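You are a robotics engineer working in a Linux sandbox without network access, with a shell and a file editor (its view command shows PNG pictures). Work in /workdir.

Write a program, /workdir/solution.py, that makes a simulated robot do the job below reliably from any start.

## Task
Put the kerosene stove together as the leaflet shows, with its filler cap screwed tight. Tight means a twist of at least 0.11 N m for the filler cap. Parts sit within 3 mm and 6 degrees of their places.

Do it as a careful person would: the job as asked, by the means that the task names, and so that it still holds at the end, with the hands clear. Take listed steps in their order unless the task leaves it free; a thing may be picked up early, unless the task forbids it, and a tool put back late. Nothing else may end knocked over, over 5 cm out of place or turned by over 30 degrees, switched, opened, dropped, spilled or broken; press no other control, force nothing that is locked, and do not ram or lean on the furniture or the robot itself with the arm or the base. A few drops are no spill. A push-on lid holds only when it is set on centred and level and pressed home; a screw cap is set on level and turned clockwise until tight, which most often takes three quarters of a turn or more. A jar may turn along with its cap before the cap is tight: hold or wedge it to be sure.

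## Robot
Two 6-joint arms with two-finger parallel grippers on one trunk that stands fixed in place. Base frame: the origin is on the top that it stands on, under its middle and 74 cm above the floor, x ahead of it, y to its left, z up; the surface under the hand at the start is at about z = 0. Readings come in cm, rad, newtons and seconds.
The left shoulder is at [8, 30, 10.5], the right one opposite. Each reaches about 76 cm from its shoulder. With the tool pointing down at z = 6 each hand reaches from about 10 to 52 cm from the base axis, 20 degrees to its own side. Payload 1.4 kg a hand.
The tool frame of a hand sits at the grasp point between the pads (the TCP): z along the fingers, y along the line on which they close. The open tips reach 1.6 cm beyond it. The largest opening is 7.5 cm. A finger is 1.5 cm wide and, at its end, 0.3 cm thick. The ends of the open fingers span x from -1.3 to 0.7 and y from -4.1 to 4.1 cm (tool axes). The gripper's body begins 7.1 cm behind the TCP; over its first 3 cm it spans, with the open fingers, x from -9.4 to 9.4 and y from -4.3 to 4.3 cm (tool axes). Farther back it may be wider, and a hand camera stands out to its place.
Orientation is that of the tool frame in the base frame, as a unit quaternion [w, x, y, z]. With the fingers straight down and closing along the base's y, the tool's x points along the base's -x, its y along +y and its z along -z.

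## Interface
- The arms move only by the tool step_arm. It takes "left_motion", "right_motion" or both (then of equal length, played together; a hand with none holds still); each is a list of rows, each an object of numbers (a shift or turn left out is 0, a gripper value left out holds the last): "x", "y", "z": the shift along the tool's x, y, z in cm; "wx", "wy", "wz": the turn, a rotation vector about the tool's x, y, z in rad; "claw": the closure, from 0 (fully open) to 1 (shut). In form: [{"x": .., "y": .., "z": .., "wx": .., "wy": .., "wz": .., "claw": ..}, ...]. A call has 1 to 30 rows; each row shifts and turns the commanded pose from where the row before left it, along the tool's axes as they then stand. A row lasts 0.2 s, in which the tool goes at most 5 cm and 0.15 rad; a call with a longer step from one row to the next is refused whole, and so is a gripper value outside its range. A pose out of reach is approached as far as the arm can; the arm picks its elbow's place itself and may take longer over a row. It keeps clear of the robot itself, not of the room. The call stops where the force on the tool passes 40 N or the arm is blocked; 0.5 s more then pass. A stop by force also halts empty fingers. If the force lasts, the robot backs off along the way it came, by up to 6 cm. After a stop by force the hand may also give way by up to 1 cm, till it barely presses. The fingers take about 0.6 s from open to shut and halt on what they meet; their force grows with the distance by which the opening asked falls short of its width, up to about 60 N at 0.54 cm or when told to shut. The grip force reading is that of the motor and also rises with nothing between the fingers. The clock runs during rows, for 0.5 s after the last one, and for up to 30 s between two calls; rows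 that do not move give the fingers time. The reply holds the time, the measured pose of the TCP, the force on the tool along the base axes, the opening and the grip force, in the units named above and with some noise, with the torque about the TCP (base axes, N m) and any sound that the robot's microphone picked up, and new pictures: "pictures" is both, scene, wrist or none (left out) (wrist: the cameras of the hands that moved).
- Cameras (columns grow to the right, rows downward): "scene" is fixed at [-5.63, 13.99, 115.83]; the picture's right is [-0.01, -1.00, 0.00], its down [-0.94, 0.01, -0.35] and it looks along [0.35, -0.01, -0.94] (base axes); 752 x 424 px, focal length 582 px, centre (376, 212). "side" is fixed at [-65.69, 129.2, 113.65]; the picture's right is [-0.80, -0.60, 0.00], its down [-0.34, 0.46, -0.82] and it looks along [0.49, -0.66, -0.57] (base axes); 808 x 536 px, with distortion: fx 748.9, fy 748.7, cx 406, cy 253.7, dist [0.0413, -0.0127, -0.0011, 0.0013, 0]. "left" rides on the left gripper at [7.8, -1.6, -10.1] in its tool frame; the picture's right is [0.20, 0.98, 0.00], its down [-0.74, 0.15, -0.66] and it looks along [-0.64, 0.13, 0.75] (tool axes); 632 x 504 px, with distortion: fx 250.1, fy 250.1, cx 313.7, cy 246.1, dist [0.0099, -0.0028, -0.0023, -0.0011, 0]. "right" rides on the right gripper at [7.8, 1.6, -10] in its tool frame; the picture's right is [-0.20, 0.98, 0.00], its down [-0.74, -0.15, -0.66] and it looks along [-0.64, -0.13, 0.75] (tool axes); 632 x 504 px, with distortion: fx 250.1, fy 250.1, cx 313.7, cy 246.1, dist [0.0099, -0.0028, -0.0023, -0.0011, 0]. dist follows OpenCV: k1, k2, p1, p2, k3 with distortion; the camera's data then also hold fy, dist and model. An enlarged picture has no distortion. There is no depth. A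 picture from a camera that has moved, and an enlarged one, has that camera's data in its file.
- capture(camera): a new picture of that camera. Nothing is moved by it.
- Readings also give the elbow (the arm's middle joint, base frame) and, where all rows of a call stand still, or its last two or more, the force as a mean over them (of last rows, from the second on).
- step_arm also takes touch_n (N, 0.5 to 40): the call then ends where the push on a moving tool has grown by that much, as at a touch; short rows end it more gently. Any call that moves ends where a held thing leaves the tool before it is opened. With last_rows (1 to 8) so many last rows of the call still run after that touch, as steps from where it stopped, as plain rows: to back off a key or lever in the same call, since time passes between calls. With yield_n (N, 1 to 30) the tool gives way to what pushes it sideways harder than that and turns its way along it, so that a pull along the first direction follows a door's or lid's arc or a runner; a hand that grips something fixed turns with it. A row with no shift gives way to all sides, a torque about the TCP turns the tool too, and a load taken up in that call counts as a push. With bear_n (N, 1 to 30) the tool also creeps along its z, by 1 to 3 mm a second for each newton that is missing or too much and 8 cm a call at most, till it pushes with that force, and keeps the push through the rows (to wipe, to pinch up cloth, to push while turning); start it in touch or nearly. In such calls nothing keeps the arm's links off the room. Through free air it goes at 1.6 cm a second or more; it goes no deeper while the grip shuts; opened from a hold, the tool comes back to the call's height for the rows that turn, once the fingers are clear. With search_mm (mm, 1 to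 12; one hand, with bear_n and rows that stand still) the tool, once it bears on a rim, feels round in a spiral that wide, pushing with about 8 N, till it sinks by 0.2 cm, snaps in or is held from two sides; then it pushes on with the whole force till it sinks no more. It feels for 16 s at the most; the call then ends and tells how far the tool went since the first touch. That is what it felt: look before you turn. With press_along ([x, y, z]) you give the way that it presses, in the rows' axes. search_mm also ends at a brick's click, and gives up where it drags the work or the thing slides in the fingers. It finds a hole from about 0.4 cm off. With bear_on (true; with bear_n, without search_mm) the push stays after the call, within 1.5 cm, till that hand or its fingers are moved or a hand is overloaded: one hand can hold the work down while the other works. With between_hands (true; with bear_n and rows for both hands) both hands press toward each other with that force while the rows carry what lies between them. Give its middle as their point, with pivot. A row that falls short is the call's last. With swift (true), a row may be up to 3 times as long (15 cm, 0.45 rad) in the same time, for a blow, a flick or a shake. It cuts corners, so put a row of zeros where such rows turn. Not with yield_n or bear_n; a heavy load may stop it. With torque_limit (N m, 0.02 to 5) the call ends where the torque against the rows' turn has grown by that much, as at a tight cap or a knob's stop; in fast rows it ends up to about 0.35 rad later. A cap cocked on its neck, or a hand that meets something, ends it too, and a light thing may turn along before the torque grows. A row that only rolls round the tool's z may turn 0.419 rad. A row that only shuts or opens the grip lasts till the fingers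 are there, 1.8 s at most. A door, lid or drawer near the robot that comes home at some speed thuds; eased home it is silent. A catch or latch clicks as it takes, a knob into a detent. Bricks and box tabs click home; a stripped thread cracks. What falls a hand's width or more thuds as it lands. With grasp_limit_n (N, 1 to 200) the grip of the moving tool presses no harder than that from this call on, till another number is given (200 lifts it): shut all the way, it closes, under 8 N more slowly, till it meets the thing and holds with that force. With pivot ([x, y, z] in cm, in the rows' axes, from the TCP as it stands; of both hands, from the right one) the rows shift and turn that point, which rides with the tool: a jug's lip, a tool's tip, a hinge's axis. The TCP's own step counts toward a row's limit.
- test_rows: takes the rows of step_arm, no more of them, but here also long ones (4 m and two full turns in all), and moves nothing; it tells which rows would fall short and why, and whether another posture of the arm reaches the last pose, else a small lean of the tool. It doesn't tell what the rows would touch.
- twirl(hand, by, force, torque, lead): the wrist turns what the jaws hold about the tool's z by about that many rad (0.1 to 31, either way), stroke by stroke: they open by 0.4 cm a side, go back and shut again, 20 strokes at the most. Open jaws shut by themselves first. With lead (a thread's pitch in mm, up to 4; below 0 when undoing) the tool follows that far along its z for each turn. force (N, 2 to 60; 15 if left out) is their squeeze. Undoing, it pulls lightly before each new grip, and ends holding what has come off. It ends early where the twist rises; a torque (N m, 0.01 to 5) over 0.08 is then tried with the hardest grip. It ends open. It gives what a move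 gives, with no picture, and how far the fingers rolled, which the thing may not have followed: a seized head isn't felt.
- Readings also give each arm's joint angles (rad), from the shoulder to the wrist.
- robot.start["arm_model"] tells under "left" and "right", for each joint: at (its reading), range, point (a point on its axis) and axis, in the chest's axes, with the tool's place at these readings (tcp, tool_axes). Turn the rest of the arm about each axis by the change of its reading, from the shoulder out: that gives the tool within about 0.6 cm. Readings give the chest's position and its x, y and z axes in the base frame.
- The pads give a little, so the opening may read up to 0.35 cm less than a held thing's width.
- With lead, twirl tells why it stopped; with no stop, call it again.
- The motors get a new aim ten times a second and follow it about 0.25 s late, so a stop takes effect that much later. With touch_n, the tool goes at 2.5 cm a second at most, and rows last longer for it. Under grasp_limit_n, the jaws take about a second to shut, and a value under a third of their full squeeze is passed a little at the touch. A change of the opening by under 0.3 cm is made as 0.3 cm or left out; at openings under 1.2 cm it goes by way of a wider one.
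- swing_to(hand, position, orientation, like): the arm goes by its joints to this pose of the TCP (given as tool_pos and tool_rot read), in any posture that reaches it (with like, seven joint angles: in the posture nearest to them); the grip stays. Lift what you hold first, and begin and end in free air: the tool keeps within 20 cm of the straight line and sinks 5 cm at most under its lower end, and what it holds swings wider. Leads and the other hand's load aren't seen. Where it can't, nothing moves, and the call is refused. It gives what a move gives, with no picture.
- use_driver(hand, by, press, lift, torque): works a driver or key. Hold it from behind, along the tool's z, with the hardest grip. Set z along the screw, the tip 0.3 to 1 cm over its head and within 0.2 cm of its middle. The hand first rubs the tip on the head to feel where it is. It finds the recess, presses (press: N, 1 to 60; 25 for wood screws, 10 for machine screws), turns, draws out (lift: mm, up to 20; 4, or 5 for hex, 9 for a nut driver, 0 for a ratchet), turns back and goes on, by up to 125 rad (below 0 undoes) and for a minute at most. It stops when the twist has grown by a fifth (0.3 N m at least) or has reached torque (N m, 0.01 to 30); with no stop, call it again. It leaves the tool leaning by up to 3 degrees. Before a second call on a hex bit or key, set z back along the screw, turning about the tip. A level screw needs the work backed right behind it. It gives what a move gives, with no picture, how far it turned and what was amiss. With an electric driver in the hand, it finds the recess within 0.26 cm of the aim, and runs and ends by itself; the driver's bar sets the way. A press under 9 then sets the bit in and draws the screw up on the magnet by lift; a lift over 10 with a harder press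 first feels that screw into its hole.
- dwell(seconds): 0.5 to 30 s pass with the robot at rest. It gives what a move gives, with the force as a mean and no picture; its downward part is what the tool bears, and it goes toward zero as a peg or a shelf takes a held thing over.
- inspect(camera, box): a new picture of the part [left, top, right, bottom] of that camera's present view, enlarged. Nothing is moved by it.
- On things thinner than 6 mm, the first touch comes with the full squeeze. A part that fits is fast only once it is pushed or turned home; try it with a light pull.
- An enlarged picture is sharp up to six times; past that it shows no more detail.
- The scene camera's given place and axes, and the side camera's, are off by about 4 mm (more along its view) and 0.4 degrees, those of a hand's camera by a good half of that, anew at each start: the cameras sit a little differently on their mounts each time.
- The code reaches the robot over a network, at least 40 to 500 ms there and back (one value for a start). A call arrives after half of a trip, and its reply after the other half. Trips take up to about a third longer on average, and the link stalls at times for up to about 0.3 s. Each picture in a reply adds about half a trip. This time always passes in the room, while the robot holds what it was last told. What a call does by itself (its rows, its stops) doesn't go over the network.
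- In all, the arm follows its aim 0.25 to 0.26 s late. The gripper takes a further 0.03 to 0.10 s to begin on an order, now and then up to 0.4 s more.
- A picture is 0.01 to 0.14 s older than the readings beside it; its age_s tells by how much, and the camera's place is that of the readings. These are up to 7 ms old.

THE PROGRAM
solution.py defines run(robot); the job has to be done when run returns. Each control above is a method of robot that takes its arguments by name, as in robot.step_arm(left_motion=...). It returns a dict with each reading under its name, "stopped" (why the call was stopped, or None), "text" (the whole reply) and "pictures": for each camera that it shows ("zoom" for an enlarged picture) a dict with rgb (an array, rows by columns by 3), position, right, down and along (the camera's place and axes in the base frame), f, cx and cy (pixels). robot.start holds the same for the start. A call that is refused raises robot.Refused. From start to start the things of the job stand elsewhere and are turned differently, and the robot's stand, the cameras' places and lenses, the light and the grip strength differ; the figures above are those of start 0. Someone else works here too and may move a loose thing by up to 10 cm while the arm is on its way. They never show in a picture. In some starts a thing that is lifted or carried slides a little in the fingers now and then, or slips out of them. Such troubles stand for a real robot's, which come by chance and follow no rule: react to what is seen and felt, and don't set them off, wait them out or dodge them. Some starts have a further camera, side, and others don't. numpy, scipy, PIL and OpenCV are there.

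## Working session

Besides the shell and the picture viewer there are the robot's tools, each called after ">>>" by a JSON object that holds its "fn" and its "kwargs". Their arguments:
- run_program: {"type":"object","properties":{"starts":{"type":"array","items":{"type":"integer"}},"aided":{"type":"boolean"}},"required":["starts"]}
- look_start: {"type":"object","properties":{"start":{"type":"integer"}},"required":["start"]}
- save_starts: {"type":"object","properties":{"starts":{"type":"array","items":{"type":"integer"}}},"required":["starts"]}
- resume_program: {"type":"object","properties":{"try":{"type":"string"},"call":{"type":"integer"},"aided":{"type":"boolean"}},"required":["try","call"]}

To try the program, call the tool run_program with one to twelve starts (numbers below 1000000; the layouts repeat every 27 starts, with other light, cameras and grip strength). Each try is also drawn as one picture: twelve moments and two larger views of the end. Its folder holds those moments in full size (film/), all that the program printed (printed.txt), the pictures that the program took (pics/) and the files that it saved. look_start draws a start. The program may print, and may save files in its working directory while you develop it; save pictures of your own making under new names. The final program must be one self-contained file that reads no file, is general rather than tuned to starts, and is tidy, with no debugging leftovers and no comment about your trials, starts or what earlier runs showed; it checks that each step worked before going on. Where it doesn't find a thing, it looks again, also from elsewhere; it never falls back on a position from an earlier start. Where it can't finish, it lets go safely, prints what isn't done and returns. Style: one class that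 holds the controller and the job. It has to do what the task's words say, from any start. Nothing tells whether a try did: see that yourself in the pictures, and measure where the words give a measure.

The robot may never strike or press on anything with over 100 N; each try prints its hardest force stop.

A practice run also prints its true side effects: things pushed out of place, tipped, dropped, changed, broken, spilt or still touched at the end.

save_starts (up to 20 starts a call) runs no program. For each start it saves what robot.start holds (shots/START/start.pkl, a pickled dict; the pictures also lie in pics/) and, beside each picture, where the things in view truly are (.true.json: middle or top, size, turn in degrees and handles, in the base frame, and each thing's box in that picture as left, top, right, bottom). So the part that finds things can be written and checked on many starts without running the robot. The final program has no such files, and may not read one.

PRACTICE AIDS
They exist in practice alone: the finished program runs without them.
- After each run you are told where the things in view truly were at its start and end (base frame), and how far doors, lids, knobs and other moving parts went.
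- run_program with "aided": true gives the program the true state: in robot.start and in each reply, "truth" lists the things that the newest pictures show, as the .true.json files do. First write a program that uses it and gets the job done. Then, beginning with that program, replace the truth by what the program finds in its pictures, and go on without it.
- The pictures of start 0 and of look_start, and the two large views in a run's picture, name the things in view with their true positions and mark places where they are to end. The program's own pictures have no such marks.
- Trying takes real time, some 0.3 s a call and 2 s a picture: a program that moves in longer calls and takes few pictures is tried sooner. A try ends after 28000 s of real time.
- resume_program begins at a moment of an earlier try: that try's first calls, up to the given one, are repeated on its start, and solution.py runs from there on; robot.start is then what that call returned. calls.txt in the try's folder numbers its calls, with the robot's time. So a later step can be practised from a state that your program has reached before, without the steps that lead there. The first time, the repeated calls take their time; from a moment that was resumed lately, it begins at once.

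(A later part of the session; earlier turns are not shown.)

```bash
cd /workdir; sed -n 316,388p w/src/a_base.py; cat w/dbg.py w/t24.py w/t23.py w/mont.py
```

```text
                           rods=[(0, 0, 0.79, 1.47, 2.8)],
                           solids=[(0, 0, 0, 3.58, 1.0, 1.3), (0, 0, 0, 0.79, 0, 2.9), (0, 0, 0, 2.3, 0, 1.0)]),
    "cap": make_shape(rings=[(0, 0, 1.52, 1.46), (0, 0, 1.57, 0)], rods=[(0, 0, 1.57, 0, 1.3)],
                      solids=[(0, 0, 0, 1.57, 0, 1.4)], spacing=0.2),
    "wick tube": make_shape(rings=[(0, 0, 0.6, 0), (0, 0, 0.59, 5.55), (0, 0, 0.47, 6.22)],
                            rods=[(0, 0, 0.6, 0, 5.55), (0, 0, 0.5, 5.6, 6.2)],
                            solids=[(0, 0, 0, 0.6, 0, 5.55), (0, 0, 0, 0.5, 5.4, 6.2)], spacing=0.15),
    "leg": make_shape(rings=[(0, 0, 0.7, 0), (0, 0, 0.7, 13.45), (0, 0, 0.4, 13.45)],
                      rods=[(0, 0, 0.7, 0, 13.45), (0, 0, 0.4, 13.45, 14.3)],
                      solids=[(0, 0, 0, 0.7, 0, 13.45), (0, 0, 0, 0.38, 13.3, 14.7)], spacing=0.2),
    "support": make_shape(lines=block_lines(2.15, 0.56, 3.3) + frame_lines(1.97, 0.36, 3.6),
                          boxes=[block(2.15, 0.56, 0, 3.3), block(1.97, 0.36, 3.2, 3.6)], spacing=0.2),
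    "wick rack": rack_shape(7.4, 4.0, 2.4),
    "leg rack": rack_shape(6.2, 2.7, 3.4),
    "leaflet": make_shape(lines=frame_lines(14.8, 20.7, 0, LEAFLET_BOARD),
                          boxes=[block(14.8, 20.7, -0.4, 0, LEAFLET_BOARD)], spacing=0.8),
    "wall": make_shape(boxes=[block(5, 150, 0, 150, shift(23))]),
    "trunk": make_shape(
        solids=[(0, 0, 0, 5.2, 0, 4.5), (0, 0, 0, 4.0, 4, 11.5), (-16, 0, 0, 2, 53, 70)]
        + [(x, y, 0, 4.2, 0, 14) for x, y, _ in SHOULDER.values()],
        boxes=[block(1.7, 1.7, 0, 47, shift(z=10) @ turn(1, -0.35)), block(5, 7, 60, 72, shift(-11))]
        + [block(3.8, 10.2, 0, 0.8, shift(x, y)) for x, y, _ in SHOULDER.values()]),
}


def arm_shape(stand, joints):
    """An arm as it hides things and as the other arm has to avoid it."""
    _, upper, fore, pitch, _, _, tool = links(stand, joints)
    return make_shape(boxes=[block(4, 4, -3, UPPER_ARM + 3, upper), block(5, 3.5, -3, FOREARM + 3, fore),
                             block(7, 4, -3, WRIST + 3, pitch @ shift(-3)), block(9.8, 4.5, -17, 1.6, tool)])


def outline(shape, eye):
    """Points and directions of a shape's edges for an eye given in the shape's axes."""
    points, tangents = [shape.points], [shape.tangents]
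    for x, y, radius, z0, z1 in shape.rods:
        toward = eye[:2] - (x, y)
        for side in (-1, 1) if length(toward) > radius else ():
            dx, dy = polar(radius, np.arctan2(toward[1], toward[0]) + side * np.arccos(radius / length(toward)))
            on_line, along = sample_line((x + dx, y + dy, z0), (x + dx, y + dy, z1), shape.spacing)
            points.append(on_line)
            tangents.append(along)
    return np.vstack(points), np.vstack(tangents)


def hidden_by(shape, points, eye, skin=0.03):
    """Which points the shape's matter hides from the eye (all in the shape's axes)."""
    rays = eye - points
    hidden = np.zeros(len(points), bool)
    if len(shape.solids):
        x, y, inner, outer, z0, z1 = shape.solids.T
        rise = np.where(abs(rays[:, 2:]) < 1e-6, 1e-6, rays[:, 2:])
        ends = (z0 + skin - points[:, 2:]) / rise, (z1 - skin - points[:, 2:]) / rise
        near, far = np.maximum(np.minimum(*ends), 0), np.minimum(np.maximum(*ends), 1)
        dx, dy = points[:, :1] - x, points[:, 1:2] - y
        a = rays[:, :1] ** 2 + rays[:, 1:2] ** 2 + 1e-9
        b = dx * rays[:, :1] + dy * rays[:, 1:2]
        least, first, last = (a * u * u + 2 * b * u + dx * dx + dy * dy for u in (np.clip(-b / a, near, far), near, far))
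        hidden |= ((near < far) & (least < (outer - skin) ** 2) & (np.maximum(first, last) > (inner + skin) ** 2)).any(1)
    for pose, half in shape.boxes:
        start, ray = apply(inverse(pose), points), rays @ pose[:3, :3]
        ray = np.where(abs(ray) < 1e-6, 1e-6, ray)
        ends = (skin - half - start) / ray, (half - skin - start) / ray
        hidden |= np.maximum(np.minimum(*ends).max(1), 0) < np.minimum(np.maximum(*ends).min(1), 1)
    return hidden


def distance_to(shape, points):
    """Signed distance from points in the shape's axes to its matter."""
    def outside(beyond):
        return length(np.maximum(beyond, 0)) + np.minimum(beyond.max(-1), 0)

    least = np.full(len(points), np.inf)
import sys,pickle,time,cv2,numpy as np,json
sys.path.insert(0,'/workdir/w')
from mont import mont
np.set_printoptions(precision=3,suppress=True,linewidth=200)
import stove as S
from stove import *
def overlay(b,view,things,k=1,im=None,col=(0,0,255)):
    if im is None: im=cv2.resize(np.ascontiguousarray(view.rgb[...,::-1]),None,fx=k,fy=k,interpolation=cv2.INTER_CUBIC if k>1 else cv2.INTER_AREA)
    for t in things:
        P,_,_=b.edges_in_view(view,t)
        for u in project(view,apply(b.pose(t,view.camera),P)): cv2.circle(im,(int(((u[0]+.5)*k-.5)*8),int(((u[1]+.5)*k-.5)*8)),5,col,-1,cv2.LINE_AA,3)
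    return im

from px import *
class R8:
    def __init__(s,L): s.start=L[0][2]; s.q=[r for n,k,r in L if k.get('camera')=='scene']
    def capture(s,**k): return s.q.pop(0)
    inspect=capture
import glob,os
def survey_builder(s):
    """builder with arms parked and the scene view of layout s"""
    runs=sorted(glob.glob(f'/workdir/runs/*_start{s}/calls.pkl'))
    if runs:
        run=runs[0].split('/')[-2]; L=calls(run); i=[n for n,c in enumerate(L) if c[0]=='capture' and c[1]['camera']=='scene'][0]
        L=[(c[0],c[1],fill(run,n,c[2])) for n,c in enumerate(L[:i+10]) if n==0 or n>=i]; q=PARKED
    else:
        L=pickle.load(open(f'/workdir/runs/008_start{s}/log.pkl','rb')); q={h:np.array([0,-1.1,1,-.3,0,0]) for h in PARKED}
    b=StoveBuilder(R8(L))
    for a in b.arms: a.body.shape=arm_shape(a.stand,q[a.side])
    v=b.scene_view()
    return b,v
def topmap(b,v):
    im=edge_map(v,b.pose(b.scene),0)[1][...,::-1].copy(); im[b.table==0]//=2
    for t in b.solid_things():
        if t.kind not in ('arm','trunk'):
            P=apply(b.pose(t),t.shape.points); e=b.pose(b.scene)[:3,3]; P=e+(P-e)*(e[2]/(e[2]-P[:,2:]))
            for u in (P[:,:2]-(MAP_X[0],MAP_Y[0]))/MAP_STEP: cv2.circle(im,(int(u[0]),int(u[1])),1,(0,0,255),-1)
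    return np.ascontiguousarray(im.transpose(1,0,2)[::-1,::-1])
import sys; sys.path.insert(0,'/workdir/w')
from dbg import *
run=sys.argv[1]; a,b=int(sys.argv[2]),int(sys.argv[3]); side=sys.argv[4]
L=calls(run)
for n in range(a,min(b+1,len(L))):
    name,k,r=L[n]
    kk={x:(len(v) if isinstance(v,list) and x.endswith('motion') else v) for x,v in k.items() if x not in('orientation',)}
    if side+'_tool_pos' in r:
        print(n,name,kk,'t',r['t'],'pos',r[side+'_tool_pos'],'q',read_joints(r,side),'F',r[side+'_force'],'T',r[side+'_wrist_torque'],'w',r[side+'_grip_width'],r[side+'_finger_force'],r['stopped'] or '')
    else: print(n,name,kk)
from sim import *
from t21 import load_layout
for s in map(int,sys.argv[1:]):
    b=load_layout(s); b.robot=F=Fake(b,pickle.load(open(f'../shots/{s}/start.pkl','rb'))); b.reply=F.r()
    for a in b.arms: a.command=a.joints.copy(); a.way=a.joints[None]; a.calibrated=False
    b.see=lambda *a,**k: True; b.see_fingers=lambda *a: None; b.survey=lambda: None; b.unfold=lambda a: None
    tk=b.take
    def take(job): F.width=job.grip.width; tk(job)
    b.take=take; b.note=lambda *a: print(*a) if a[0] in('=====','stroke') else None
    b.build()
import sys, numpy as np, cv2
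def mont(files, cols, out, scale=1.0, crop=None, labels=None):
    ims=[]
    for i,f in enumerate(files):
        im=cv2.imread(f) if isinstance(f,str) else f
        if crop: im=im[crop[1]:crop[3],crop[0]:crop[2]]
        if scale!=1: im=cv2.resize(im,None,fx=scale,fy=scale,interpolation=cv2.INTER_AREA if scale<1 else cv2.INTER_CUBIC)
        im=im.copy()
        if labels: cv2.putText(im,str(labels[i]),(4,16),0,0.55,(0,255,255),2)
        ims.append(im)
    h=max(i.shape[0] for i in ims); w=max(i.shape[1] for i in ims)
    rows=(len(ims)+cols-1)//cols
    M=np.zeros((rows*h,cols*w,3),np.uint8)
    for i,im in enumerate(ims):
        M[i//cols*h:i//cols*h+im.shape[0], i%cols*w:i%cols*w+im.shape[1]]=im
    cv2.imwrite(out,M)
```

```bash
cd /workdir; for s in 3 11 16 17 18 22 24; do echo "######## $s"; grep -n -E "=====|TROUBLE|TEXT|HELD|PARENT|RAISE|Error|find " runs/012_start$s/log.txt | cut -c1-220 | grep -v "find " | tail -42; done
```

```text
######## 3
13:[14] ===== cap left 4.56 tilt 0 w 3.1 t 15.9 
25:[20] ===== cap left 3.98 tilt 0.15 w 3.1 t 42.0 
105:[98] TEXT step_arm  | stopped in row 6 (left hand): the torque grew by the amount asked; the commanded pose is now the measured one
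108:[99] TEXT step_arm  | stopped in row 3 (left hand): the torque grew by the amount asked; the commanded pose is now the measured one
113:[103] ===== wick tube left 2.69 tilt 0.65 w 1.2 t 212.5 
135:[124] ===== wick tube left 2.81 tilt 0.65 w 1.2 t 245.4 
156:[143] ===== wick tube left 2.82 tilt 0.5 w 1.2 t 274.3 
185:[172] ===== drum left 2.77 tilt 0.65 w 0.3 t 316.1 
205:[191] ===== wide sleeve left 3.48 tilt 0.85 w 0.3 t 344.9 
213:[199] PARENT NOT SEEN
225:[211] ===== narrow sleeve left 2.56 tilt 0.85 w 5.64 t 376.5 
248:[233] ===== spreader left 2.51 tilt 0.65 w 1.58 t 411.2 
274:[255] ===== leg left 2.47 tilt 0.5 w 1.4 t 445.6 
301:[275] ===== leg left 2.67 tilt 0.65 w 1.4 t 476.2 
328:[296] ===== leg left 3.15 tilt 0.85 w 1.4 t 512.0 
354:[320] ===== plate left 3.68 tilt 0.65 w 5.95 t 550.6 
381:[342] ===== support left 3.16 tilt 0.65 w 1.12 t 585.5 
382:[343] TEXT step_arm  | heard: thud
385:[345] TEXT step_arm left hand out of reach, approached as far as the arm can: row 3 (row 3: the arm would meet the robot's body; short by 0.4 cm and 0.0 rad) | 
386:TROUBLE the left arm fell short
393:[361] ===== support left 3.86 tilt 0.65 w 1.12 t 605.2 
396:[364] TEXT step_arm left hand out of reach, approached as far as the arm can: row 2 (row 2: the arm would meet the robot's body; short by 0.6 cm and 0.0 rad) | 
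397:TROUBLE the left arm fell short
404:[380] ===== support left 3.86 tilt 0.65 w 1.12 t 628.0 
407:[383] TEXT step_arm left hand out of reach, approached as far as the arm can: row 2 (row 2: the arm would meet the robot's body; short by 0.4 cm and 0.0 rad) | 
408:TROUBLE the left arm fell short
######## 11
13:[14] ===== cap left 4.53 tilt 0 w 3.1 t 15.3 
28:[20] ===== cap left 3.79 tilt 0 w 3.1 t 38.2 
58:[47] TEXT step_arm  | stopped in row 3 (left hand): the torque grew by the amount asked; the commanded pose is now the measured one
105:[92] TEXT step_arm  | stopped in row 3 (left hand): the torque grew by the amount asked; the commanded pose is now the measured one
110:[96] ===== wick tube left 2.54 tilt 0.5 w 1.2 t 197.2 
130:[116] ===== wick tube left 2.65 tilt 0.5 w 1.2 t 227.0 
151:[136] ===== wick tube left 2.71 tilt 0.5 w 1.2 t 254.6 
170:[155] ===== drum left 2.73 tilt 0.65 w 0.3 t 282.4 
189:[174] ===== wide sleeve right 3.74 tilt 0.85 w 0.3 t 308.4 
202:[186] ===== wide sleeve right 3.09 tilt 0.85 w 0.3 t 336.9 
211:TROUBLE the right arm fell short
212:[197] RAISE a place is out of the right arm's reach
223:[211] ===== narrow sleeve left 3.17 tilt 0.65 w 5.64 t 366.6 
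243:[229] ===== spreader left 2.46 tilt 0.65 w 1.58 t 399.5 
264:[246] ===== leg left 2.46 tilt 0.5 w 1.4 t 424.8 
288:[264] ===== leg left 2.53 tilt 0.5 w 1.4 t 450.9 
311:[281] ===== leg left 4.66 tilt 0.65 w 1.4 t 479.4 
335:[304] ===== plate left 3.34 tilt 0.5 w 5.95 t 511.4 
360:[325] ===== support left 3.81 tilt 0.65 w 1.12 t 541.8 
361:[326] TEXT step_arm  | heard: thud, thud
372:[333] PARENT NOT SEEN
377:[335] PARENT NOT SEEN
385:[340] PARENT NOT SEEN
394:[346] PARENT NOT SEEN
403:[356] ===== support left 5.04 tilt 0.5 w 4.3 t 582.4 
416:[366] PARENT NOT SEEN
422:[368] PARENT NOT SEEN
433:[380] ===== support left 3.38 tilt 0.85 w 1.12 t 620.8 
######## 16
13:[14] ===== cap left 4.75 tilt 0 w 3.1 t 14.9 
31:[20] ===== cap left 4.09 tilt 0 w 3.1 t 34.5 
110:[96] TEXT step_arm  | stopped in row 5 (left hand): the torque grew by the amount asked; the commanded pose is now the measured one
113:[97] TEXT step_arm  | stopped in row 3 (left hand): the torque grew by the amount asked; the commanded pose is now the measured one
118:[101] ===== wick tube left 2.24 tilt 0.35 w 1.2 t 184.5 
139:[121] ===== wick tube left 2.28 tilt 0.35 w 1.2 t 210.9 
157:[138] ===== wick tube left 2.36 tilt 0.35 w 1.2 t 233.8 
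179:[160] ===== drum left 2.42 tilt 0.5 w 0.3 t 259.2 
197:[177] ===== wide sleeve left 3.37 tilt 0.85 w 0.3 t 278.7 
219:[199] ===== narrow sleeve left 3.06 tilt 0.85 w 5.64 t 304.9 
238:[216] ===== spreader left 2.46 tilt 0.5 w 1.58 t 327.8 
260:[235] ===== leg left 2.55 tilt 0.5 w 1.4 t 351.5 
289:[257] ===== leg left 2.42 tilt 0.5 w 1.4 t 379.1 
314:[274] ===== leg left 3.1 tilt 0.65 w 1.4 t 405.1 
322:[282] PARENT NOT SEEN
337:[296] ===== plate left 3.42 tilt 0.5 w 5.95 t 435.4 
363:[315] ===== support left 4.99 tilt 0.65 w 1.12 t 463.7 
394:[334] ===== support left 5.62 tilt 0.65 w 1.12 t 493.4 
440:[372] ===== support left 7.09 tilt 0.05 w 1.12 t 536.8 RELAY [24.  6.]
441:TROUBLE no free way for the left arm
446:[388] ===== support left 8.49 tilt 0.05 w 1.12 t 549.4 RELAY [24.  6.]
448:[391] TEXT step_arm left hand out of reach, approached as far as the arm can: row 2 (row 2: the arm would meet the robot's body; short by 1.6 cm and 0.017 rad) | 
449:TROUBLE the left arm fell short
450:[394] TEXT step_arm left hand out of reach, approached as far as the arm can: row 5 (row 5: joint 4 at its end (1 is at the shoulder); short by 0.6 cm and 0.0 rad) | 
455:[407] ===== support left 8.46 tilt 0.05 w 1.12 t 565.9 RELAY [24.  6.]
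456:[408] TEXT step_arm left hand out of reach, approached as far as the arm can: row 18 (row 18: the arm would meet the robot's body; short by 1.3 cm and 0.052 rad) | 
457:TROUBLE the left arm fell short
######## 17
13:[14] ===== cap left 4.85 tilt 0 w 3.1 t 16.2 
24:[20] ===== cap left 4.1 tilt 0 w 3.1 t 42.4 
104:[99] TEXT step_arm  | stopped in row 3 (left hand): the torque grew by the amount asked; the commanded pose is now the measured one
107:[100] TEXT step_arm  | stopped in row 3 (left hand): the torque grew by the amount asked; the commanded pose is now the measured one
112:[104] ===== wick tube left 2.44 tilt 0.5 w 1.2 t 219.7 
133:[125] ===== wick tube left 2.52 tilt 0.35 w 1.2 t 254.2 
150:[141] ===== wick tube left 2.59 tilt 0.35 w 1.2 t 280.9 
170:[161] ===== drum left 2.82 tilt 0.65 w 0.3 t 314.2 
207:[195] ===== wide sleeve right 3.82 tilt 0.85 w 0.3 t 362.1 
210:TROUBLE the right arm fell short
211:[202] RAISE a place is out of the right arm's reach
222:[216] ===== wide sleeve right 3.83 tilt 0.85 w 0.3 t 394.7 
231:[223] ===== wide sleeve right 3.13 tilt 0.85 w 0.3 t 417.9 
234:TROUBLE the wide sleeve is not where it was
245:[241] ===== wide sleeve right 3.83 tilt 0.85 w 0.3 t 434.6 
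278:[273] ===== narrow sleeve left 3.27 tilt 0.85 w 5.64 t 486.2 
300:[297] ===== spreader right 4.19 tilt 0.85 w 1.58 t 534.0 
303:TROUBLE the spreader is not where it was
312:[316] ===== spreader right 4.2 tilt 0.85 w 1.58 t 560.3 
315:TROUBLE the spreader is not where it was
324:[334] ===== spreader right 4.2 tilt 0.85 w 1.58 t 586.5 
327:TROUBLE the spreader is not where it was
336:[352] ===== leg left 3.28 tilt 0.5 w 1.4 t 612.6 
364:[374] ===== leg left 2.63 tilt 0.5 w 1.4 t 652.5 
391:[395] ===== leg left 2.88 tilt 0.65 w 1.4 t 688.9 
415:[417] ===== plate left 3.25 tilt 0.5 w 5.95 t 726.7 
439:[438] ===== support left 2.96 tilt 0.65 w 1.12 t 760.3 
452:[447] PARENT NOT SEEN
456:[449] PARENT NOT SEEN
465:[458] TEXT step_arm  | heard: thud
468:[461] ===== support left 4.02 tilt 0.85 w 1.12 t 797.6 
469:[462] TEXT step_arm  | heard: thud
472:[464] TEXT step_arm  | heard: thud, thud
485:[469] PARENT NOT SEEN
493:[471] PARENT NOT SEEN
500:[477] TEXT step_arm  | heard: thud
503:[480] ===== support left 4.98 tilt 0.65 w 4.3 t 832.8 
506:TROUBLE the support is not where it was
536:ValueError: matmul: Input operand 1 does not have enough dimensions (has 0, gufunc core with signature (n?,k),(k,m?)->(n?,m?) requires 1)
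######## 18
13:[14] ===== cap right 5.37 tilt 0 w 3.1 t 16.2 
25:[20] ===== cap right 4.81 tilt 0 w 3.1 t 43.6 
104:[97] TEXT step_arm  | stopped in row 5 (right hand): the torque grew by the amount asked; the commanded pose is now the measured one
107:[98] TEXT step_arm  | stopped in row 3 (right hand): the torque grew by the amount asked; the commanded pose is now the measured one
112:[102] ===== wick tube right 2.19 tilt 0.2 w 1.2 t 224.6 
132:[121] ===== wick tube right 2.21 tilt 0.35 w 1.2 t 259.4 
149:[137] ===== wick tube right 2.22 tilt 0.35 w 1.2 t 289.6 
168:[156] ===== drum right 2.43 tilt 0.5 w 0.3 t 325.1 
187:[175] ===== wide sleeve right 2.96 tilt 0.85 w 0.3 t 354.8 
205:[191] ===== narrow sleeve right 2.48 tilt 0.65 w 5.64 t 384.5 
228:[212] ===== spreader right 2.55 tilt 0.5 w 1.58 t 419.8 
250:[228] ===== leg right 2.34 tilt 0.5 w 1.4 t 449.5 
275:[246] ===== leg right 2.37 tilt 0.5 w 1.4 t 483.9 
303:[265] ===== leg right 4.69 tilt 0.65 w 1.4 t 517.4 
311:[273] PARENT NOT SEEN
326:[287] ===== plate right 3.87 tilt 0.65 w 5.95 t 554.4 
352:[309] ===== support right 3.61 tilt 0.65 w 1.12 t 593.4 
385:[330] ===== support right 3.58 tilt 0.65 w 1.12 t 629.3 
412:[352] ===== support right 6.1 tilt 0.85 w 4.3 t 668.0 
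######## 22
13:[14] ===== cap right 5.14 tilt 0 w 3.1 t 15.0 
24:[20] ===== cap right 4.3 tilt 0 w 3.1 t 39.3 
25:[21] TEXT step_arm right hand out of reach, approached as far as the arm can: row 23 (row 23: the arm would meet the robot's body; short by 1.4 cm and 0.035 rad) | 
29:TROUBLE the cap is not where it was
42:[39] ===== cap right 5.0 tilt 0 w 3.1 t 63.4 
43:[41] TEXT step_arm right hand out of reach, approached as far as the arm can: row 25 (row 25: the arm would meet the robot's body; short by 2.5 cm and 0.07 rad) | 
48:TROUBLE the cap is not where it was
61:[59] ===== cap right 5.0 tilt 0 w 3.1 t 99.7 
62:[61] TEXT step_arm right hand out of reach, approached as far as the arm can: row 25 (row 25: the arm would meet the robot's body; short by 2.5 cm and 0.07 rad) | 
66:TROUBLE the cap is not where it was
79:[79] ===== wick tube right 3.06 tilt 0.35 w 1.2 t 136.0 
100:[98] ===== wick tube right 2.37 tilt 0.35 w 1.2 t 169.6 
121:[119] ===== wick tube right 2.35 tilt 0.35 w 1.2 t 200.0 
138:[135] ===== drum right 2.26 tilt 0.35 w 0.3 t 227.9 
158:[154] ===== wide sleeve right 2.83 tilt 0.65 w 0.3 t 256.0 
177:[171] ===== narrow sleeve right 2.55 tilt 0.65 w 5.64 t 283.0 
196:[187] ===== spreader right 2.37 tilt 0.5 w 1.58 t 312.2 
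219:[204] ===== leg right 2.44 tilt 0.65 w 1.4 t 338.4 
245:[224] ===== leg right 2.68 tilt 0.65 w 1.4 t 369.9 
276:[249] ===== leg right 3.23 tilt 0.85 w 1.4 t 405.0 
301:[272] ===== plate right 4.41 tilt 0.85 w 5.95 t 438.5 
308:[279] TEXT step_arm  | stopped in row 14 (right hand): the held thing left the tool; the commanded pose is now the measured one
309:TROUBLE the right arm stopped: stopped in row 14 (right hand): the held thing left the tool; the commanded pose is now the measured one
337:ValueError: matmul: Input operand 1 does not have enough dimensions (has 0, gufunc core with signature (n?,k),(k,m?)->(n?,m?) requires 1)
######## 24
13:[14] ===== cap right 4.78 tilt 0.15 w 3.1 t 15.2 
27:[20] ===== cap right 4.03 tilt 0 w 3.1 t 39.4 
28:[21] TEXT step_arm  | stops so far: 1, the hardest at 40 N | stopped in row 19 (right hand): the force on the tool passed its limit at 40 N (the readings are from after the stop); the commanded pose is now the measure
29:TROUBLE the right arm stopped: stopped in row 19 (right hand): the force on the tool passed its limit at 40 N (the readings are from after the stop); the commanded pose is now the measured one
30:[25] TEXT swing_to stops so far: 1, the hardest at 40 N
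44:[38] ===== cap right 5.05 tilt 0 w 3.1 t 58.4 
45:TROUBLE the cap is not where it was
46:[44] TEXT swing_to stops so far: 1, the hardest at 40 N
59:[56] ===== cap right 5.05 tilt 0 w 3.1 t 81.1 
60:TROUBLE the cap is not where it was
61:[62] TEXT swing_to stops so far: 1, the hardest at 40 N
74:[74] ===== wick tube right 3.11 tilt 0.2 w 1.2 t 103.4 
95:[94] ===== wick tube right 2.44 tilt 0.2 w 1.2 t 141.4 
114:[113] ===== wick tube right 2.33 tilt 0.2 w 1.2 t 174.3 
132:[130] ===== drum right 2.3 tilt 0.5 w 0.3 t 202.7 
150:[147] ===== wide sleeve right 2.65 tilt 0.65 w 0.3 t 227.5 
173:[167] ===== narrow sleeve right 3.31 tilt 0.65 w 5.64 t 257.1 
195:[184] ===== spreader right 2.37 tilt 0.5 w 1.58 t 285.5 
215:[200] TEXT swing_to stops so far: 1, the hardest at 40 N
218:[201] ===== leg right 2.44 tilt 0.65 w 1.4 t 313.2 
246:[223] TEXT swing_to stops so far: 1, the hardest at 40 N
249:[224] ===== leg right 2.6 tilt 0.65 w 1.4 t 349.7 
275:[246] TEXT swing_to stops so far: 1, the hardest at 40 N
278:[247] ===== leg right 3.11 tilt 0.85 w 1.4 t 383.4 
288:[257] PARENT NOT SEEN
300:[268] TEXT swing_to stops so far: 1, the hardest at 40 N
303:[269] ===== plate right 4.23 tilt 0.85 w 5.95 t 417.4 
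313:[279] PARENT NOT SEEN
323:[290] TEXT swing_to stops so far: 1, the hardest at 40 N
326:[291] ===== support right 6.01 tilt 0.85 w 4.3 t 452.8 
327:[292] TEXT step_arm  | stops so far: 1, the hardest at 40 N | stopped in row 4 (right hand): the held thing left the tool; the commanded pose is now the measured one
328:TROUBLE the right arm stopped: stopped in row 4 (right hand): the held thing left the tool; the commanded pose is now the measured one
329:[296] TEXT swing_to stops so far: 1, the hardest at 40 N
360:ValueError: matmul: Input operand 1 does not have enough dimensions (has 0, gufunc core with signature (n?,k),(k,m?)->(n?,m?) requires 1)
```

```bash
cd /workdir; sed -n 303,330p runs/012_start24/log.txt | cut -c1-200; python3 w/t24.py 012_start24 283 293 right | cut -c1-260; sed -n 354,384p runs/012_start3/log.txt | cut -c1-200
```

```text
[269] ===== plate right 4.23 tilt 0.85 w 5.95 t 417.4 
[271]   see plate True share 0.67 shown 0.59 sur 30 [ 0.09 -0.01 -0.02  0.14 -1.51 -4.52]
[271]   see plate True share 0.68 shown 0.59 sur 6 [ 0.05  0.   -0.   -0.12 -0.24 -0.11]
[272]   miss [-0.12  0.03 -0.01 -0.76 -1.71 -4.94]
[273]   miss [-0.05  0.02 -0.02  0.65 -0.64 -0.42]
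[274] width 5.92 55.0 astray [ 0.04  0.04 -0.01  0.07 -0.84  0.56]
[275] lifted 1.5 0.53 [4.6, 5.5, -3.0] [-0.1, -0.1, -0.02]
[277]   see plate True share 0.55 shown 0.67 sur 6 [ 0.04 -0.09 -0.17 -1.43 -1.39  1.44]
[277]   see leg True share 0.87 shown 0.29 sur 1 [ 0.    0.01  0.01 -0.31  0.96 -0.17]
[279]   see plate True share 0.88 shown 0.42 sur 1 [ 0.03  0.02 -0.02 -0.19 -0.16 -0.14]
[279] PARENT NOT SEEN
[279]   miss [ 0.19 -0.2   0.04  3.76  2.83  4.83]
[280]   miss [ 0.19 -0.19  0.02  4.    2.58  4.8 ]
[281]   miss [ 0.12 -0.19 -0.03  4.78  1.11  4.89]
[282]   miss [ 0.11 -0.14  0.06  3.01  1.59  4.45]
[283]   miss [ 0.09 -0.17  0.01  3.62  0.55  4.66]
[285] dip [-0.13  0.01 -0.03 -1.05 -4.27 -5.45] F [1.6, -0.6, 1.5]
[286] down [-0.14  0.38 -0.07 -2.2  -3.34 -6.7 ] F [-0.2, 0.6, 1.7]
[287] pressed [-0.35  0.93 -0.11 -4.04 -4.05 -1.71] F [-4.8, -2.4, 8.6] 0.0, 1.0]]
stops so far: 1, the hardest at 40 N
[290] TEXT swing_to stops so far: 1, the hardest at 40 N
[291]   see plate False share 0.39 shown 0.36 sur 20 [ 0.42 -0.54 -0.    0.22  0.47 -7.26]
[291] seated [-0.  0. -0. -0. -0.  0.]
[291] ===== support right 6.01 tilt 0.85 w 4.3 t 452.8 
[292] TEXT step_arm  | stops so far: 1, the hardest at 40 N | stopped in row 4 (right hand): the held thing left the tool; the commanded pose is now the measured one
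TROUBLE the right arm stopped: stopped in row 4 (right hand): the held thing left the tool; the commanded pose is now the measured one
[296] TEXT swing_to stops so far: 1, the hardest at 40 N
[308]   check tank 0.32 0.37 3.26
283 step_arm {'right_motion': 1} t 442.1 pos [32.89, -20.62, 22.99] q [ 0.316 -0.483  1.957  0.827 -0.047 -0.056] F [0.3, 0.0, -1.7] T [-0.27, -0.04, -0.03] w 5.92 55.0 
284 step_arm {'right_motion': 1} t 443.2 pos [33.0, -20.8, 23.01] q [ 0.314 -0.483  1.957  0.827 -0.04  -0.058] F [-1.1, 0.1, -1.9] T [-0.16, 0.05, 0.0] w 5.92 55.9 
285 step_arm {'right_motion': 2} t 444.4 pos [33.39, -20.13, 22.58] q [ 0.318 -0.487  1.988  0.775 -0.06  -0.045] F [1.6, -0.6, 1.5] T [-0.1, -0.04, 0.02] w 5.92 54.4 
286 step_arm {'right_motion': 3} t 445.9 pos [33.55, -20.41, 22.26] q [ 0.312 -0.52   2.044  0.717 -0.054 -0.056] F [-0.2, 0.6, 1.7] T [0.02, -0.12, 0.04] w 5.92 54.3 
287 step_arm {'right_motion': 10, 'bear_n': 12, 'press_along': [0.7843308645235395, 0.0019140713057793888, 0.6203397708407817]} t 448.8 pos [33.66, -20.36, 21.7] q [ 0.309 -0.571  2.128  0.625 -0.063 -0.058] F [-4.8, -2.4, 8.6] T [-0.03, 0.31, 0.27] w 5.92 54.
288 step_arm {'right_motion': 1} t 450.1 pos [33.81, -20.3, 20.18] q [ 0.307 -0.545  2.15   0.616 -0.065 -0.058] F [0.6, 0.9, 3.1] T [-0.01, 0.07, 0.02] w 6.89 0.1 
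289 step_arm {'right_motion': 4} t 451.7 pos [33.98, -20.07, 21.7] q [ 0.307 -0.482  2.028  0.723 -0.072 -0.045] F [-2.5, -1.3, -3.2] T [0.04, -0.09, 0.03] w 6.89 0.0 
290 swing_to {'hand': 'right', 'position': [33.987482954206335, -20.083318430885093, 21.698150411644207]} t 452.8 pos [33.99, -20.09, 21.7] q [ 0.307 -0.482  2.028  0.723 -0.072 -0.045] F [-0.4, 0.5, 0.4] T [-0.02, -0.01, 0.03] w 6.89 0.1 
291 capture {'camera': 'right'}
292 step_arm {'right_motion': 28} t 455.9 pos [37.57, -16.59, 29.94] q [ 0.408 -0.37   1.756  0.696 -0.037 -0.201] F [0.2, 0.6, -0.1] T [0.0, 0.01, 0.01] w 5.95 0.1 stopped in row 4 (right hand): the held thing left the tool; the commanded pose is now the meas
293 capture {'camera': 'right'}
[320] ===== plate left 3.68 tilt 0.65 w 5.95 t 550.6 
[322]   see plate True share 0.70 shown 0.70 sur 16 [ 0.01  0.07  0.01 -3.31  1.37  0.41]
[322]   see plate True share 0.71 shown 0.68 sur 1 [-0.01  0.   -0.01 -0.11  0.08 -0.07]
[323]   miss [-0.02  0.09  0.05 -2.35 -1.46 -1.17]
[324]   miss [ 0.04 -0.03  0.03 -0.26 -0.49  0.66]
[325] width 5.96 55.9 astray [-0.06 -0.01  0.   -0.41 -0.56 -0.51]
[326] lifted 1.5 0.69 [0.5, 0.6, -4.7] [-0.14, 0.02, -0.02]
[328]   see plate True share 0.70 shown 0.59 sur 0 [ 0.06 -0.01  0.04 -0.11 -0.19  0.06]
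[328]   see spreader True share 0.71 shown 0.68 sur 1 [ 0.01 -0.02  0.01  0.55  0.67  0.37]
[328]   see leg True share 0.96 shown 0.27 sur 0 [-0.02  0.    0.01  0.06 -0.22  0.07]
[328]   see leg False share 0.25 shown 0.40 sur 1 [-0.08 -0.08  0.   -0.07  0.12 -0.01]
[330]   see plate True share 0.70 shown 0.59 sur 0 [ 0.01  0.    0.01 -0.01 -0.05 -0.03]
[330]   see tank True share 0.77 shown 0.08 sur 3 [-0.   -0.01 -0.02  0.7  -0.78  0.02]
[330]   see wide sleeve True share 0.50 shown 0.09 sur 0 [ 0.    0.    0.   -0.    0.06 -0.04]
[330]   see spreader True share 0.80 shown 0.90 sur 1 [-0.01  0.01  0.01  0.09  0.12 -0.14]
[330]   see leg True share 0.92 shown 0.23 sur 0 [-0.    0.01  0.   -0.01 -0.15 -0.  ]
[330]   see leg False share 0.18 shown 0.35 sur 0 [-0.04 -0.04  0.   -0.05  0.02 -0.16]
[330]   miss [ 0.01 -0.25  0.02  3.3   2.19  3.9 ]
[331]   miss [-0.04 -0.23 -0.02  3.89  0.37  4.25]
[332]   miss [-0.03 -0.13  0.04  2.6   0.65  3.3 ]
[333]   miss [ 0.   -0.    0.04  0.71  2.28  1.74]
[334]   miss [-0.02  0.05  0.03  1.05  0.86 -0.01]
[336] dip [-0.21 -0.22  0.02  1.59 -0.04  6.48] F [0.8, -0.3, -0.5]
[337] down [-0.    0.04 -0.01  0.48 -0.01  2.03] F [4.5, -3.0, 4.4]
[338] pressed [ 0.29  0.73 -0.05 -3.58 -0.43  2.98] F [-0.9, -1.8, 10.1] 1, -0.0001, 1.0]]
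[342]   see plate True share 0.73 shown 0.58 sur 1 [-0.05  0.03 -0.01  0.23 -0.43 -2.26]
[342] seated [-0.03  0.03 -0.01  0.09 -0.13 -1.8 ]
[342] ===== support left 3.16 tilt 0.65 w 1.12 t 585.5 
[343] TEXT step_arm  | heard: thud
[344]   see leg rack True share 0.86 shown 0.93 sur 10 [ 0.04 -0.08  0.01  3.01  1.44 -0.77]
[344]   see support True share 0.57 shown 1.00 sur 1 [ 0.01  0.    0.01  0.06 -0.47  0.04]
```

View /workdir/runs/012_start24/film.png

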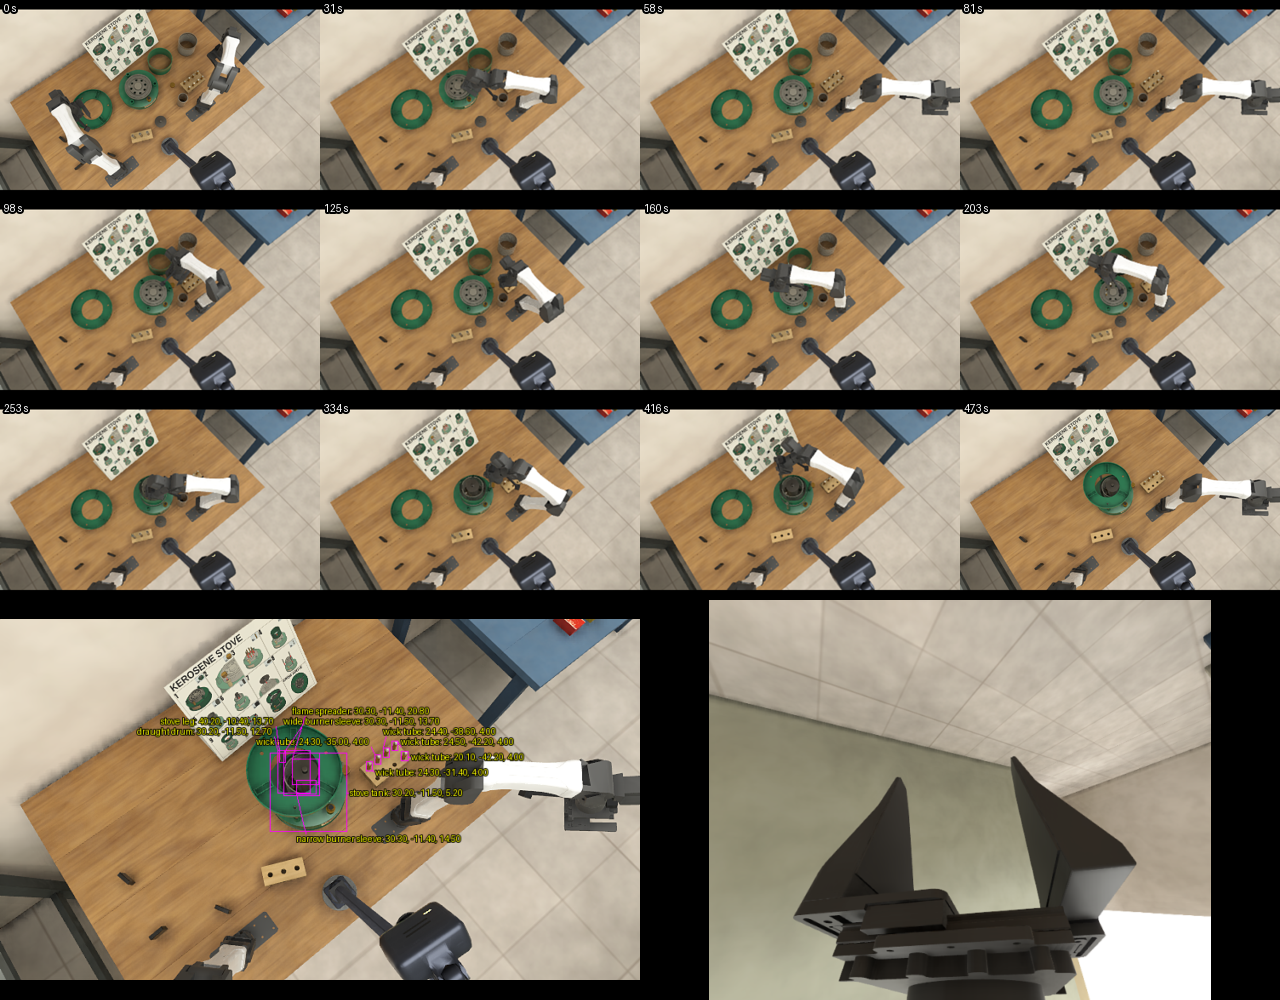

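```bash
cd /workdir; ls runs/012_start24 | head -20; sed -n 1,46p runs/012_start24/log.txt | cut -c1-170; echo; sed -n 24,50p runs/012_start22/log.txt | cut -c1-170; python3 w/t24.py 012_start22 20 23 right | cut -c1-260;  python3 w/t24.py 012_start24 20 23 right | cut -c1-260
```

```text
calls.pkl
calls.txt
film
film.png
log.txt
pics
printed.txt
solution.py
stove_used.py
[14]   find tank [ 0.    0.   -1.54 39.   -6.35 -0.03]
[14]   find plate [ 0.   -0.    2.73 47.8  23.56 -0.01]
[14]   find drum [  0.     0.     0.    44.73 -27.45   0.  ]
[14]   find wide sleeve [  0.     0.     0.03  42.61 -48.49  -0.01]
[14]   find narrow sleeve [  0.    -0.     0.01  16.09 -21.32  -0.  ]
[14]   find spreader [ 0.    0.    0.   14.78 -3.93 -0.  ]
[14]   find cap [  0.    -0.    -0.    28.2  -24.43   0.  ]
[14]   find wick rack [  0.    -0.     1.57  21.65 -35.5   -0.01]
[14]   find leg rack [ 0.   -0.    1.13 14.89 10.04 -0.  ]
[14]   find support [ 0.   -0.    1.61 23.73 47.89  0.  ]
[14]   find support [ 0.   -0.    0.23 42.34 47.02  0.  ]
[14]   find support [ 0.    0.    0.54 17.5  29.94  0.  ]
[14] ===== cap right 4.78 tilt 0.15 w 3.1 t 15.2 
[16] fingers 0.92 12.06 [ 0.09 -0.01 -0.03  2.95 -0.56 -5.88]
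[16]   see plate True share 0.65 shown 0.98 sur 3 [ 0.03 -0.01  0.12 -2.81  7.04 -2.5 ]
[16]   see tank True share 0.72 shown 0.97 sur 9 [-0.01 -0.03  0.1   2.6   1.84  2.33]
[16]   see drum False share 0.34 shown 0.57 sur 4 [ 0.03  0.02 -0.   -0.02 -0.58 -0.08]
[18] fingers 0.81 2.18 [ 0.03 -0.01  0.01  0.42  0.09 -0.69]
[18]   see tank True share 0.67 shown 0.98 sur 15 [-0.24 -0.26  0.11  3.98 -5.44 -8.6 ]
[18]   see leg rack True share 0.67 shown 0.83 sur 7 [ 0.    0.02  0.11 -1.12  0.57  0.27]
[20] fingers 0.66 2.39 [-0.   -0.01  0.01  0.15 -0.26 -0.07]
[20]   see plate True share 0.71 shown 0.70 sur 2 [-0.08 -0.04  0.01  2.04 -1.69  2.09]
[20]   see tank True share 0.65 shown 0.99 sur 2 [ 0.01  0.03 -0.02  0.24 -0.42 -0.35]
[20]   see drum True share 0.56 shown 0.90 sur 4 [ 0.01  0.03  0.    0.31  0.04 -1.03]
[20]   see cap False share 0.49 shown 0.70 sur 3 [ 0.   -0.01 -0.   -0.54 -0.34  0.1 ]
[20] errors [-1.24  1.16 -0.81 -1.08 -1.31  1.31  0.15  0.83  1.68  0.27  0.07  0.16] [-0.08 -0.14 -0.   -6.04  6.38  0.24] [ 0.01  0.02  0.03  1.   -1.82  7.11]
[20] ===== cap right 4.03 tilt 0 w 3.1 t 39.4 
[21] TEXT step_arm  | stops so far: 1, the hardest at 40 N | stopped in row 19 (right hand): the force on the tool passed its limit at 40 N (the readings are from after t
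TROUBLE the right arm stopped: stopped in row 19 (right hand): the force on the tool passed its limit at 40 N (the readings are from after the stop); the commanded pose i
[25] TEXT swing_to stops so far: 1, the hardest at 40 N
[38]   check tank 0.06 1.0 0.12
[38]   check plate 0.92 1.0 1.42
[38]   check drum 0.52 1.0 1.18
[38]   check wide sleeve 0.69 1.0 3.84
[38]   check narrow sleeve 0.89 1.0 0.92
[38]   check spreader 0.91 1.0 0.07
[38]   check cap 0.39 1.0 0.5
[38]   check wick rack 0.62 0.93 2.38
[38]   check leg rack 0.74 0.96 2.56
[38]   check support 0.82 1.0 0.04
[38]   check support 0.77 1.0 0.14
[38]   check support 0.75 1.0 0.25
[38]   find tank [  0.     0.    -1.48  30.09 -10.67  -0.02]
[38] ===== cap right 5.05 tilt 0 w 3.1 t 58.4 
TROUBLE the cap is not where it was
[44] TEXT swing_to stops so far: 1, the hardest at 40 N

[20] ===== cap right 4.3 tilt 0 w 3.1 t 39.3 
[21] TEXT step_arm right hand out of reach, approached as far as the arm can: row 23 (row 23: the arm would meet the robot's body; short by 1.4 cm and 0.035 rad) | 
[22]   see support False share 0.29 shown 1.00 sur 5 [ 0.13 -0.01 -0.01 -1.78  4.07  1.76]
[22]   see cap False share 0.63 shown 1.00 sur 43 [  0.34   0.22   0.07 -10.6    9.18   7.79]
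[22]   see cap False share 0.63 shown 1.00 sur 43 [  0.34   0.22   0.07 -10.6    9.18   7.79]
TROUBLE the cap is not where it was
[39]   check tank 0.9 1.0 9.66
[39]   check plate 0.9 1.0 1.88
[39]   check drum 0.53 1.0 0.52
[39]   check wide sleeve 0.54 1.0 0.38
[39]   check narrow sleeve 0.85 1.0 2.01
[39]   check spreader 0.79 1.0 0.01
[39]   check cap 0.74 1.0 0.03
[39]   check wick rack 0.46 0.98 0.93
[39]   check leg rack 0.72 0.92 0.96
[39]   check support 0.83 1.0 0.11
[39]   check support 0.7 1.0 0.16
[39]   check support 0.69 1.0 0.17
[39] ===== cap right 5.0 tilt 0 w 3.1 t 63.4 
[41] TEXT step_arm right hand out of reach, approached as far as the arm can: row 25 (row 25: the arm would meet the robot's body; short by 2.5 cm and 0.07 rad) | 
[42]   see support False share 0.31 shown 1.00 sur 8 [ 0.18 -0.01 -0.01 -2.7   5.18  2.2 ]
[42]   see support False share 0.32 shown 0.72 sur 38 [ 0.37 -0.17  0.1   0.95 14.28 11.19]
[42]   see cap False share 0.68 shown 0.90 sur 46 [  0.36   0.22   0.09 -12.41   9.14   6.74]
[42]   see cap False share 0.68 shown 0.90 sur 46 [  0.36   0.22   0.09 -12.41   9.14   6.74]
TROUBLE the cap is not where it was
[59]   check tank 0.91 1.0 9.45
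[59]   check plate 0.89 1.0 1.81
20 capture {'camera': 'right'}
21 step_arm {'right_motion': 24} t 45.8 pos [8.32, 17.59, 7.59] q [ 1.62   0.681  1.122  1.192  0.017 -1.581] F [1.3, -2.7, -1.1] T [0.04, 0.0, 0.01] w 5.0 0.0 
22 capture {'camera': 'right'}
23 capture {'camera': 'right'}
20 capture {'camera': 'right'}
21 step_arm {'right_motion': 20} t 44.8 pos [28.01, -19.49, 10.1] q [ 0.559 -0.173  2.068  1.065 -0.042 -0.892] F [-1.2, -0.1, 2.1] T [0.08, -0.07, -0.05] w 5.0 0.1 stopped in row 19 (right hand): the force on the tool passed its limit at 40 N (the readings ar
22 capture {'camera': 'right'}
23 step_arm {'right_motion': 1} t 46.6 pos [28.05, -19.55, 10.09] q [ 0.559 -0.173  2.07   1.065 -0.039 -0.906] F [0.9, -1.1, 1.1] T [0.04, 0.04, -0.04] w 6.51 0.2 
```

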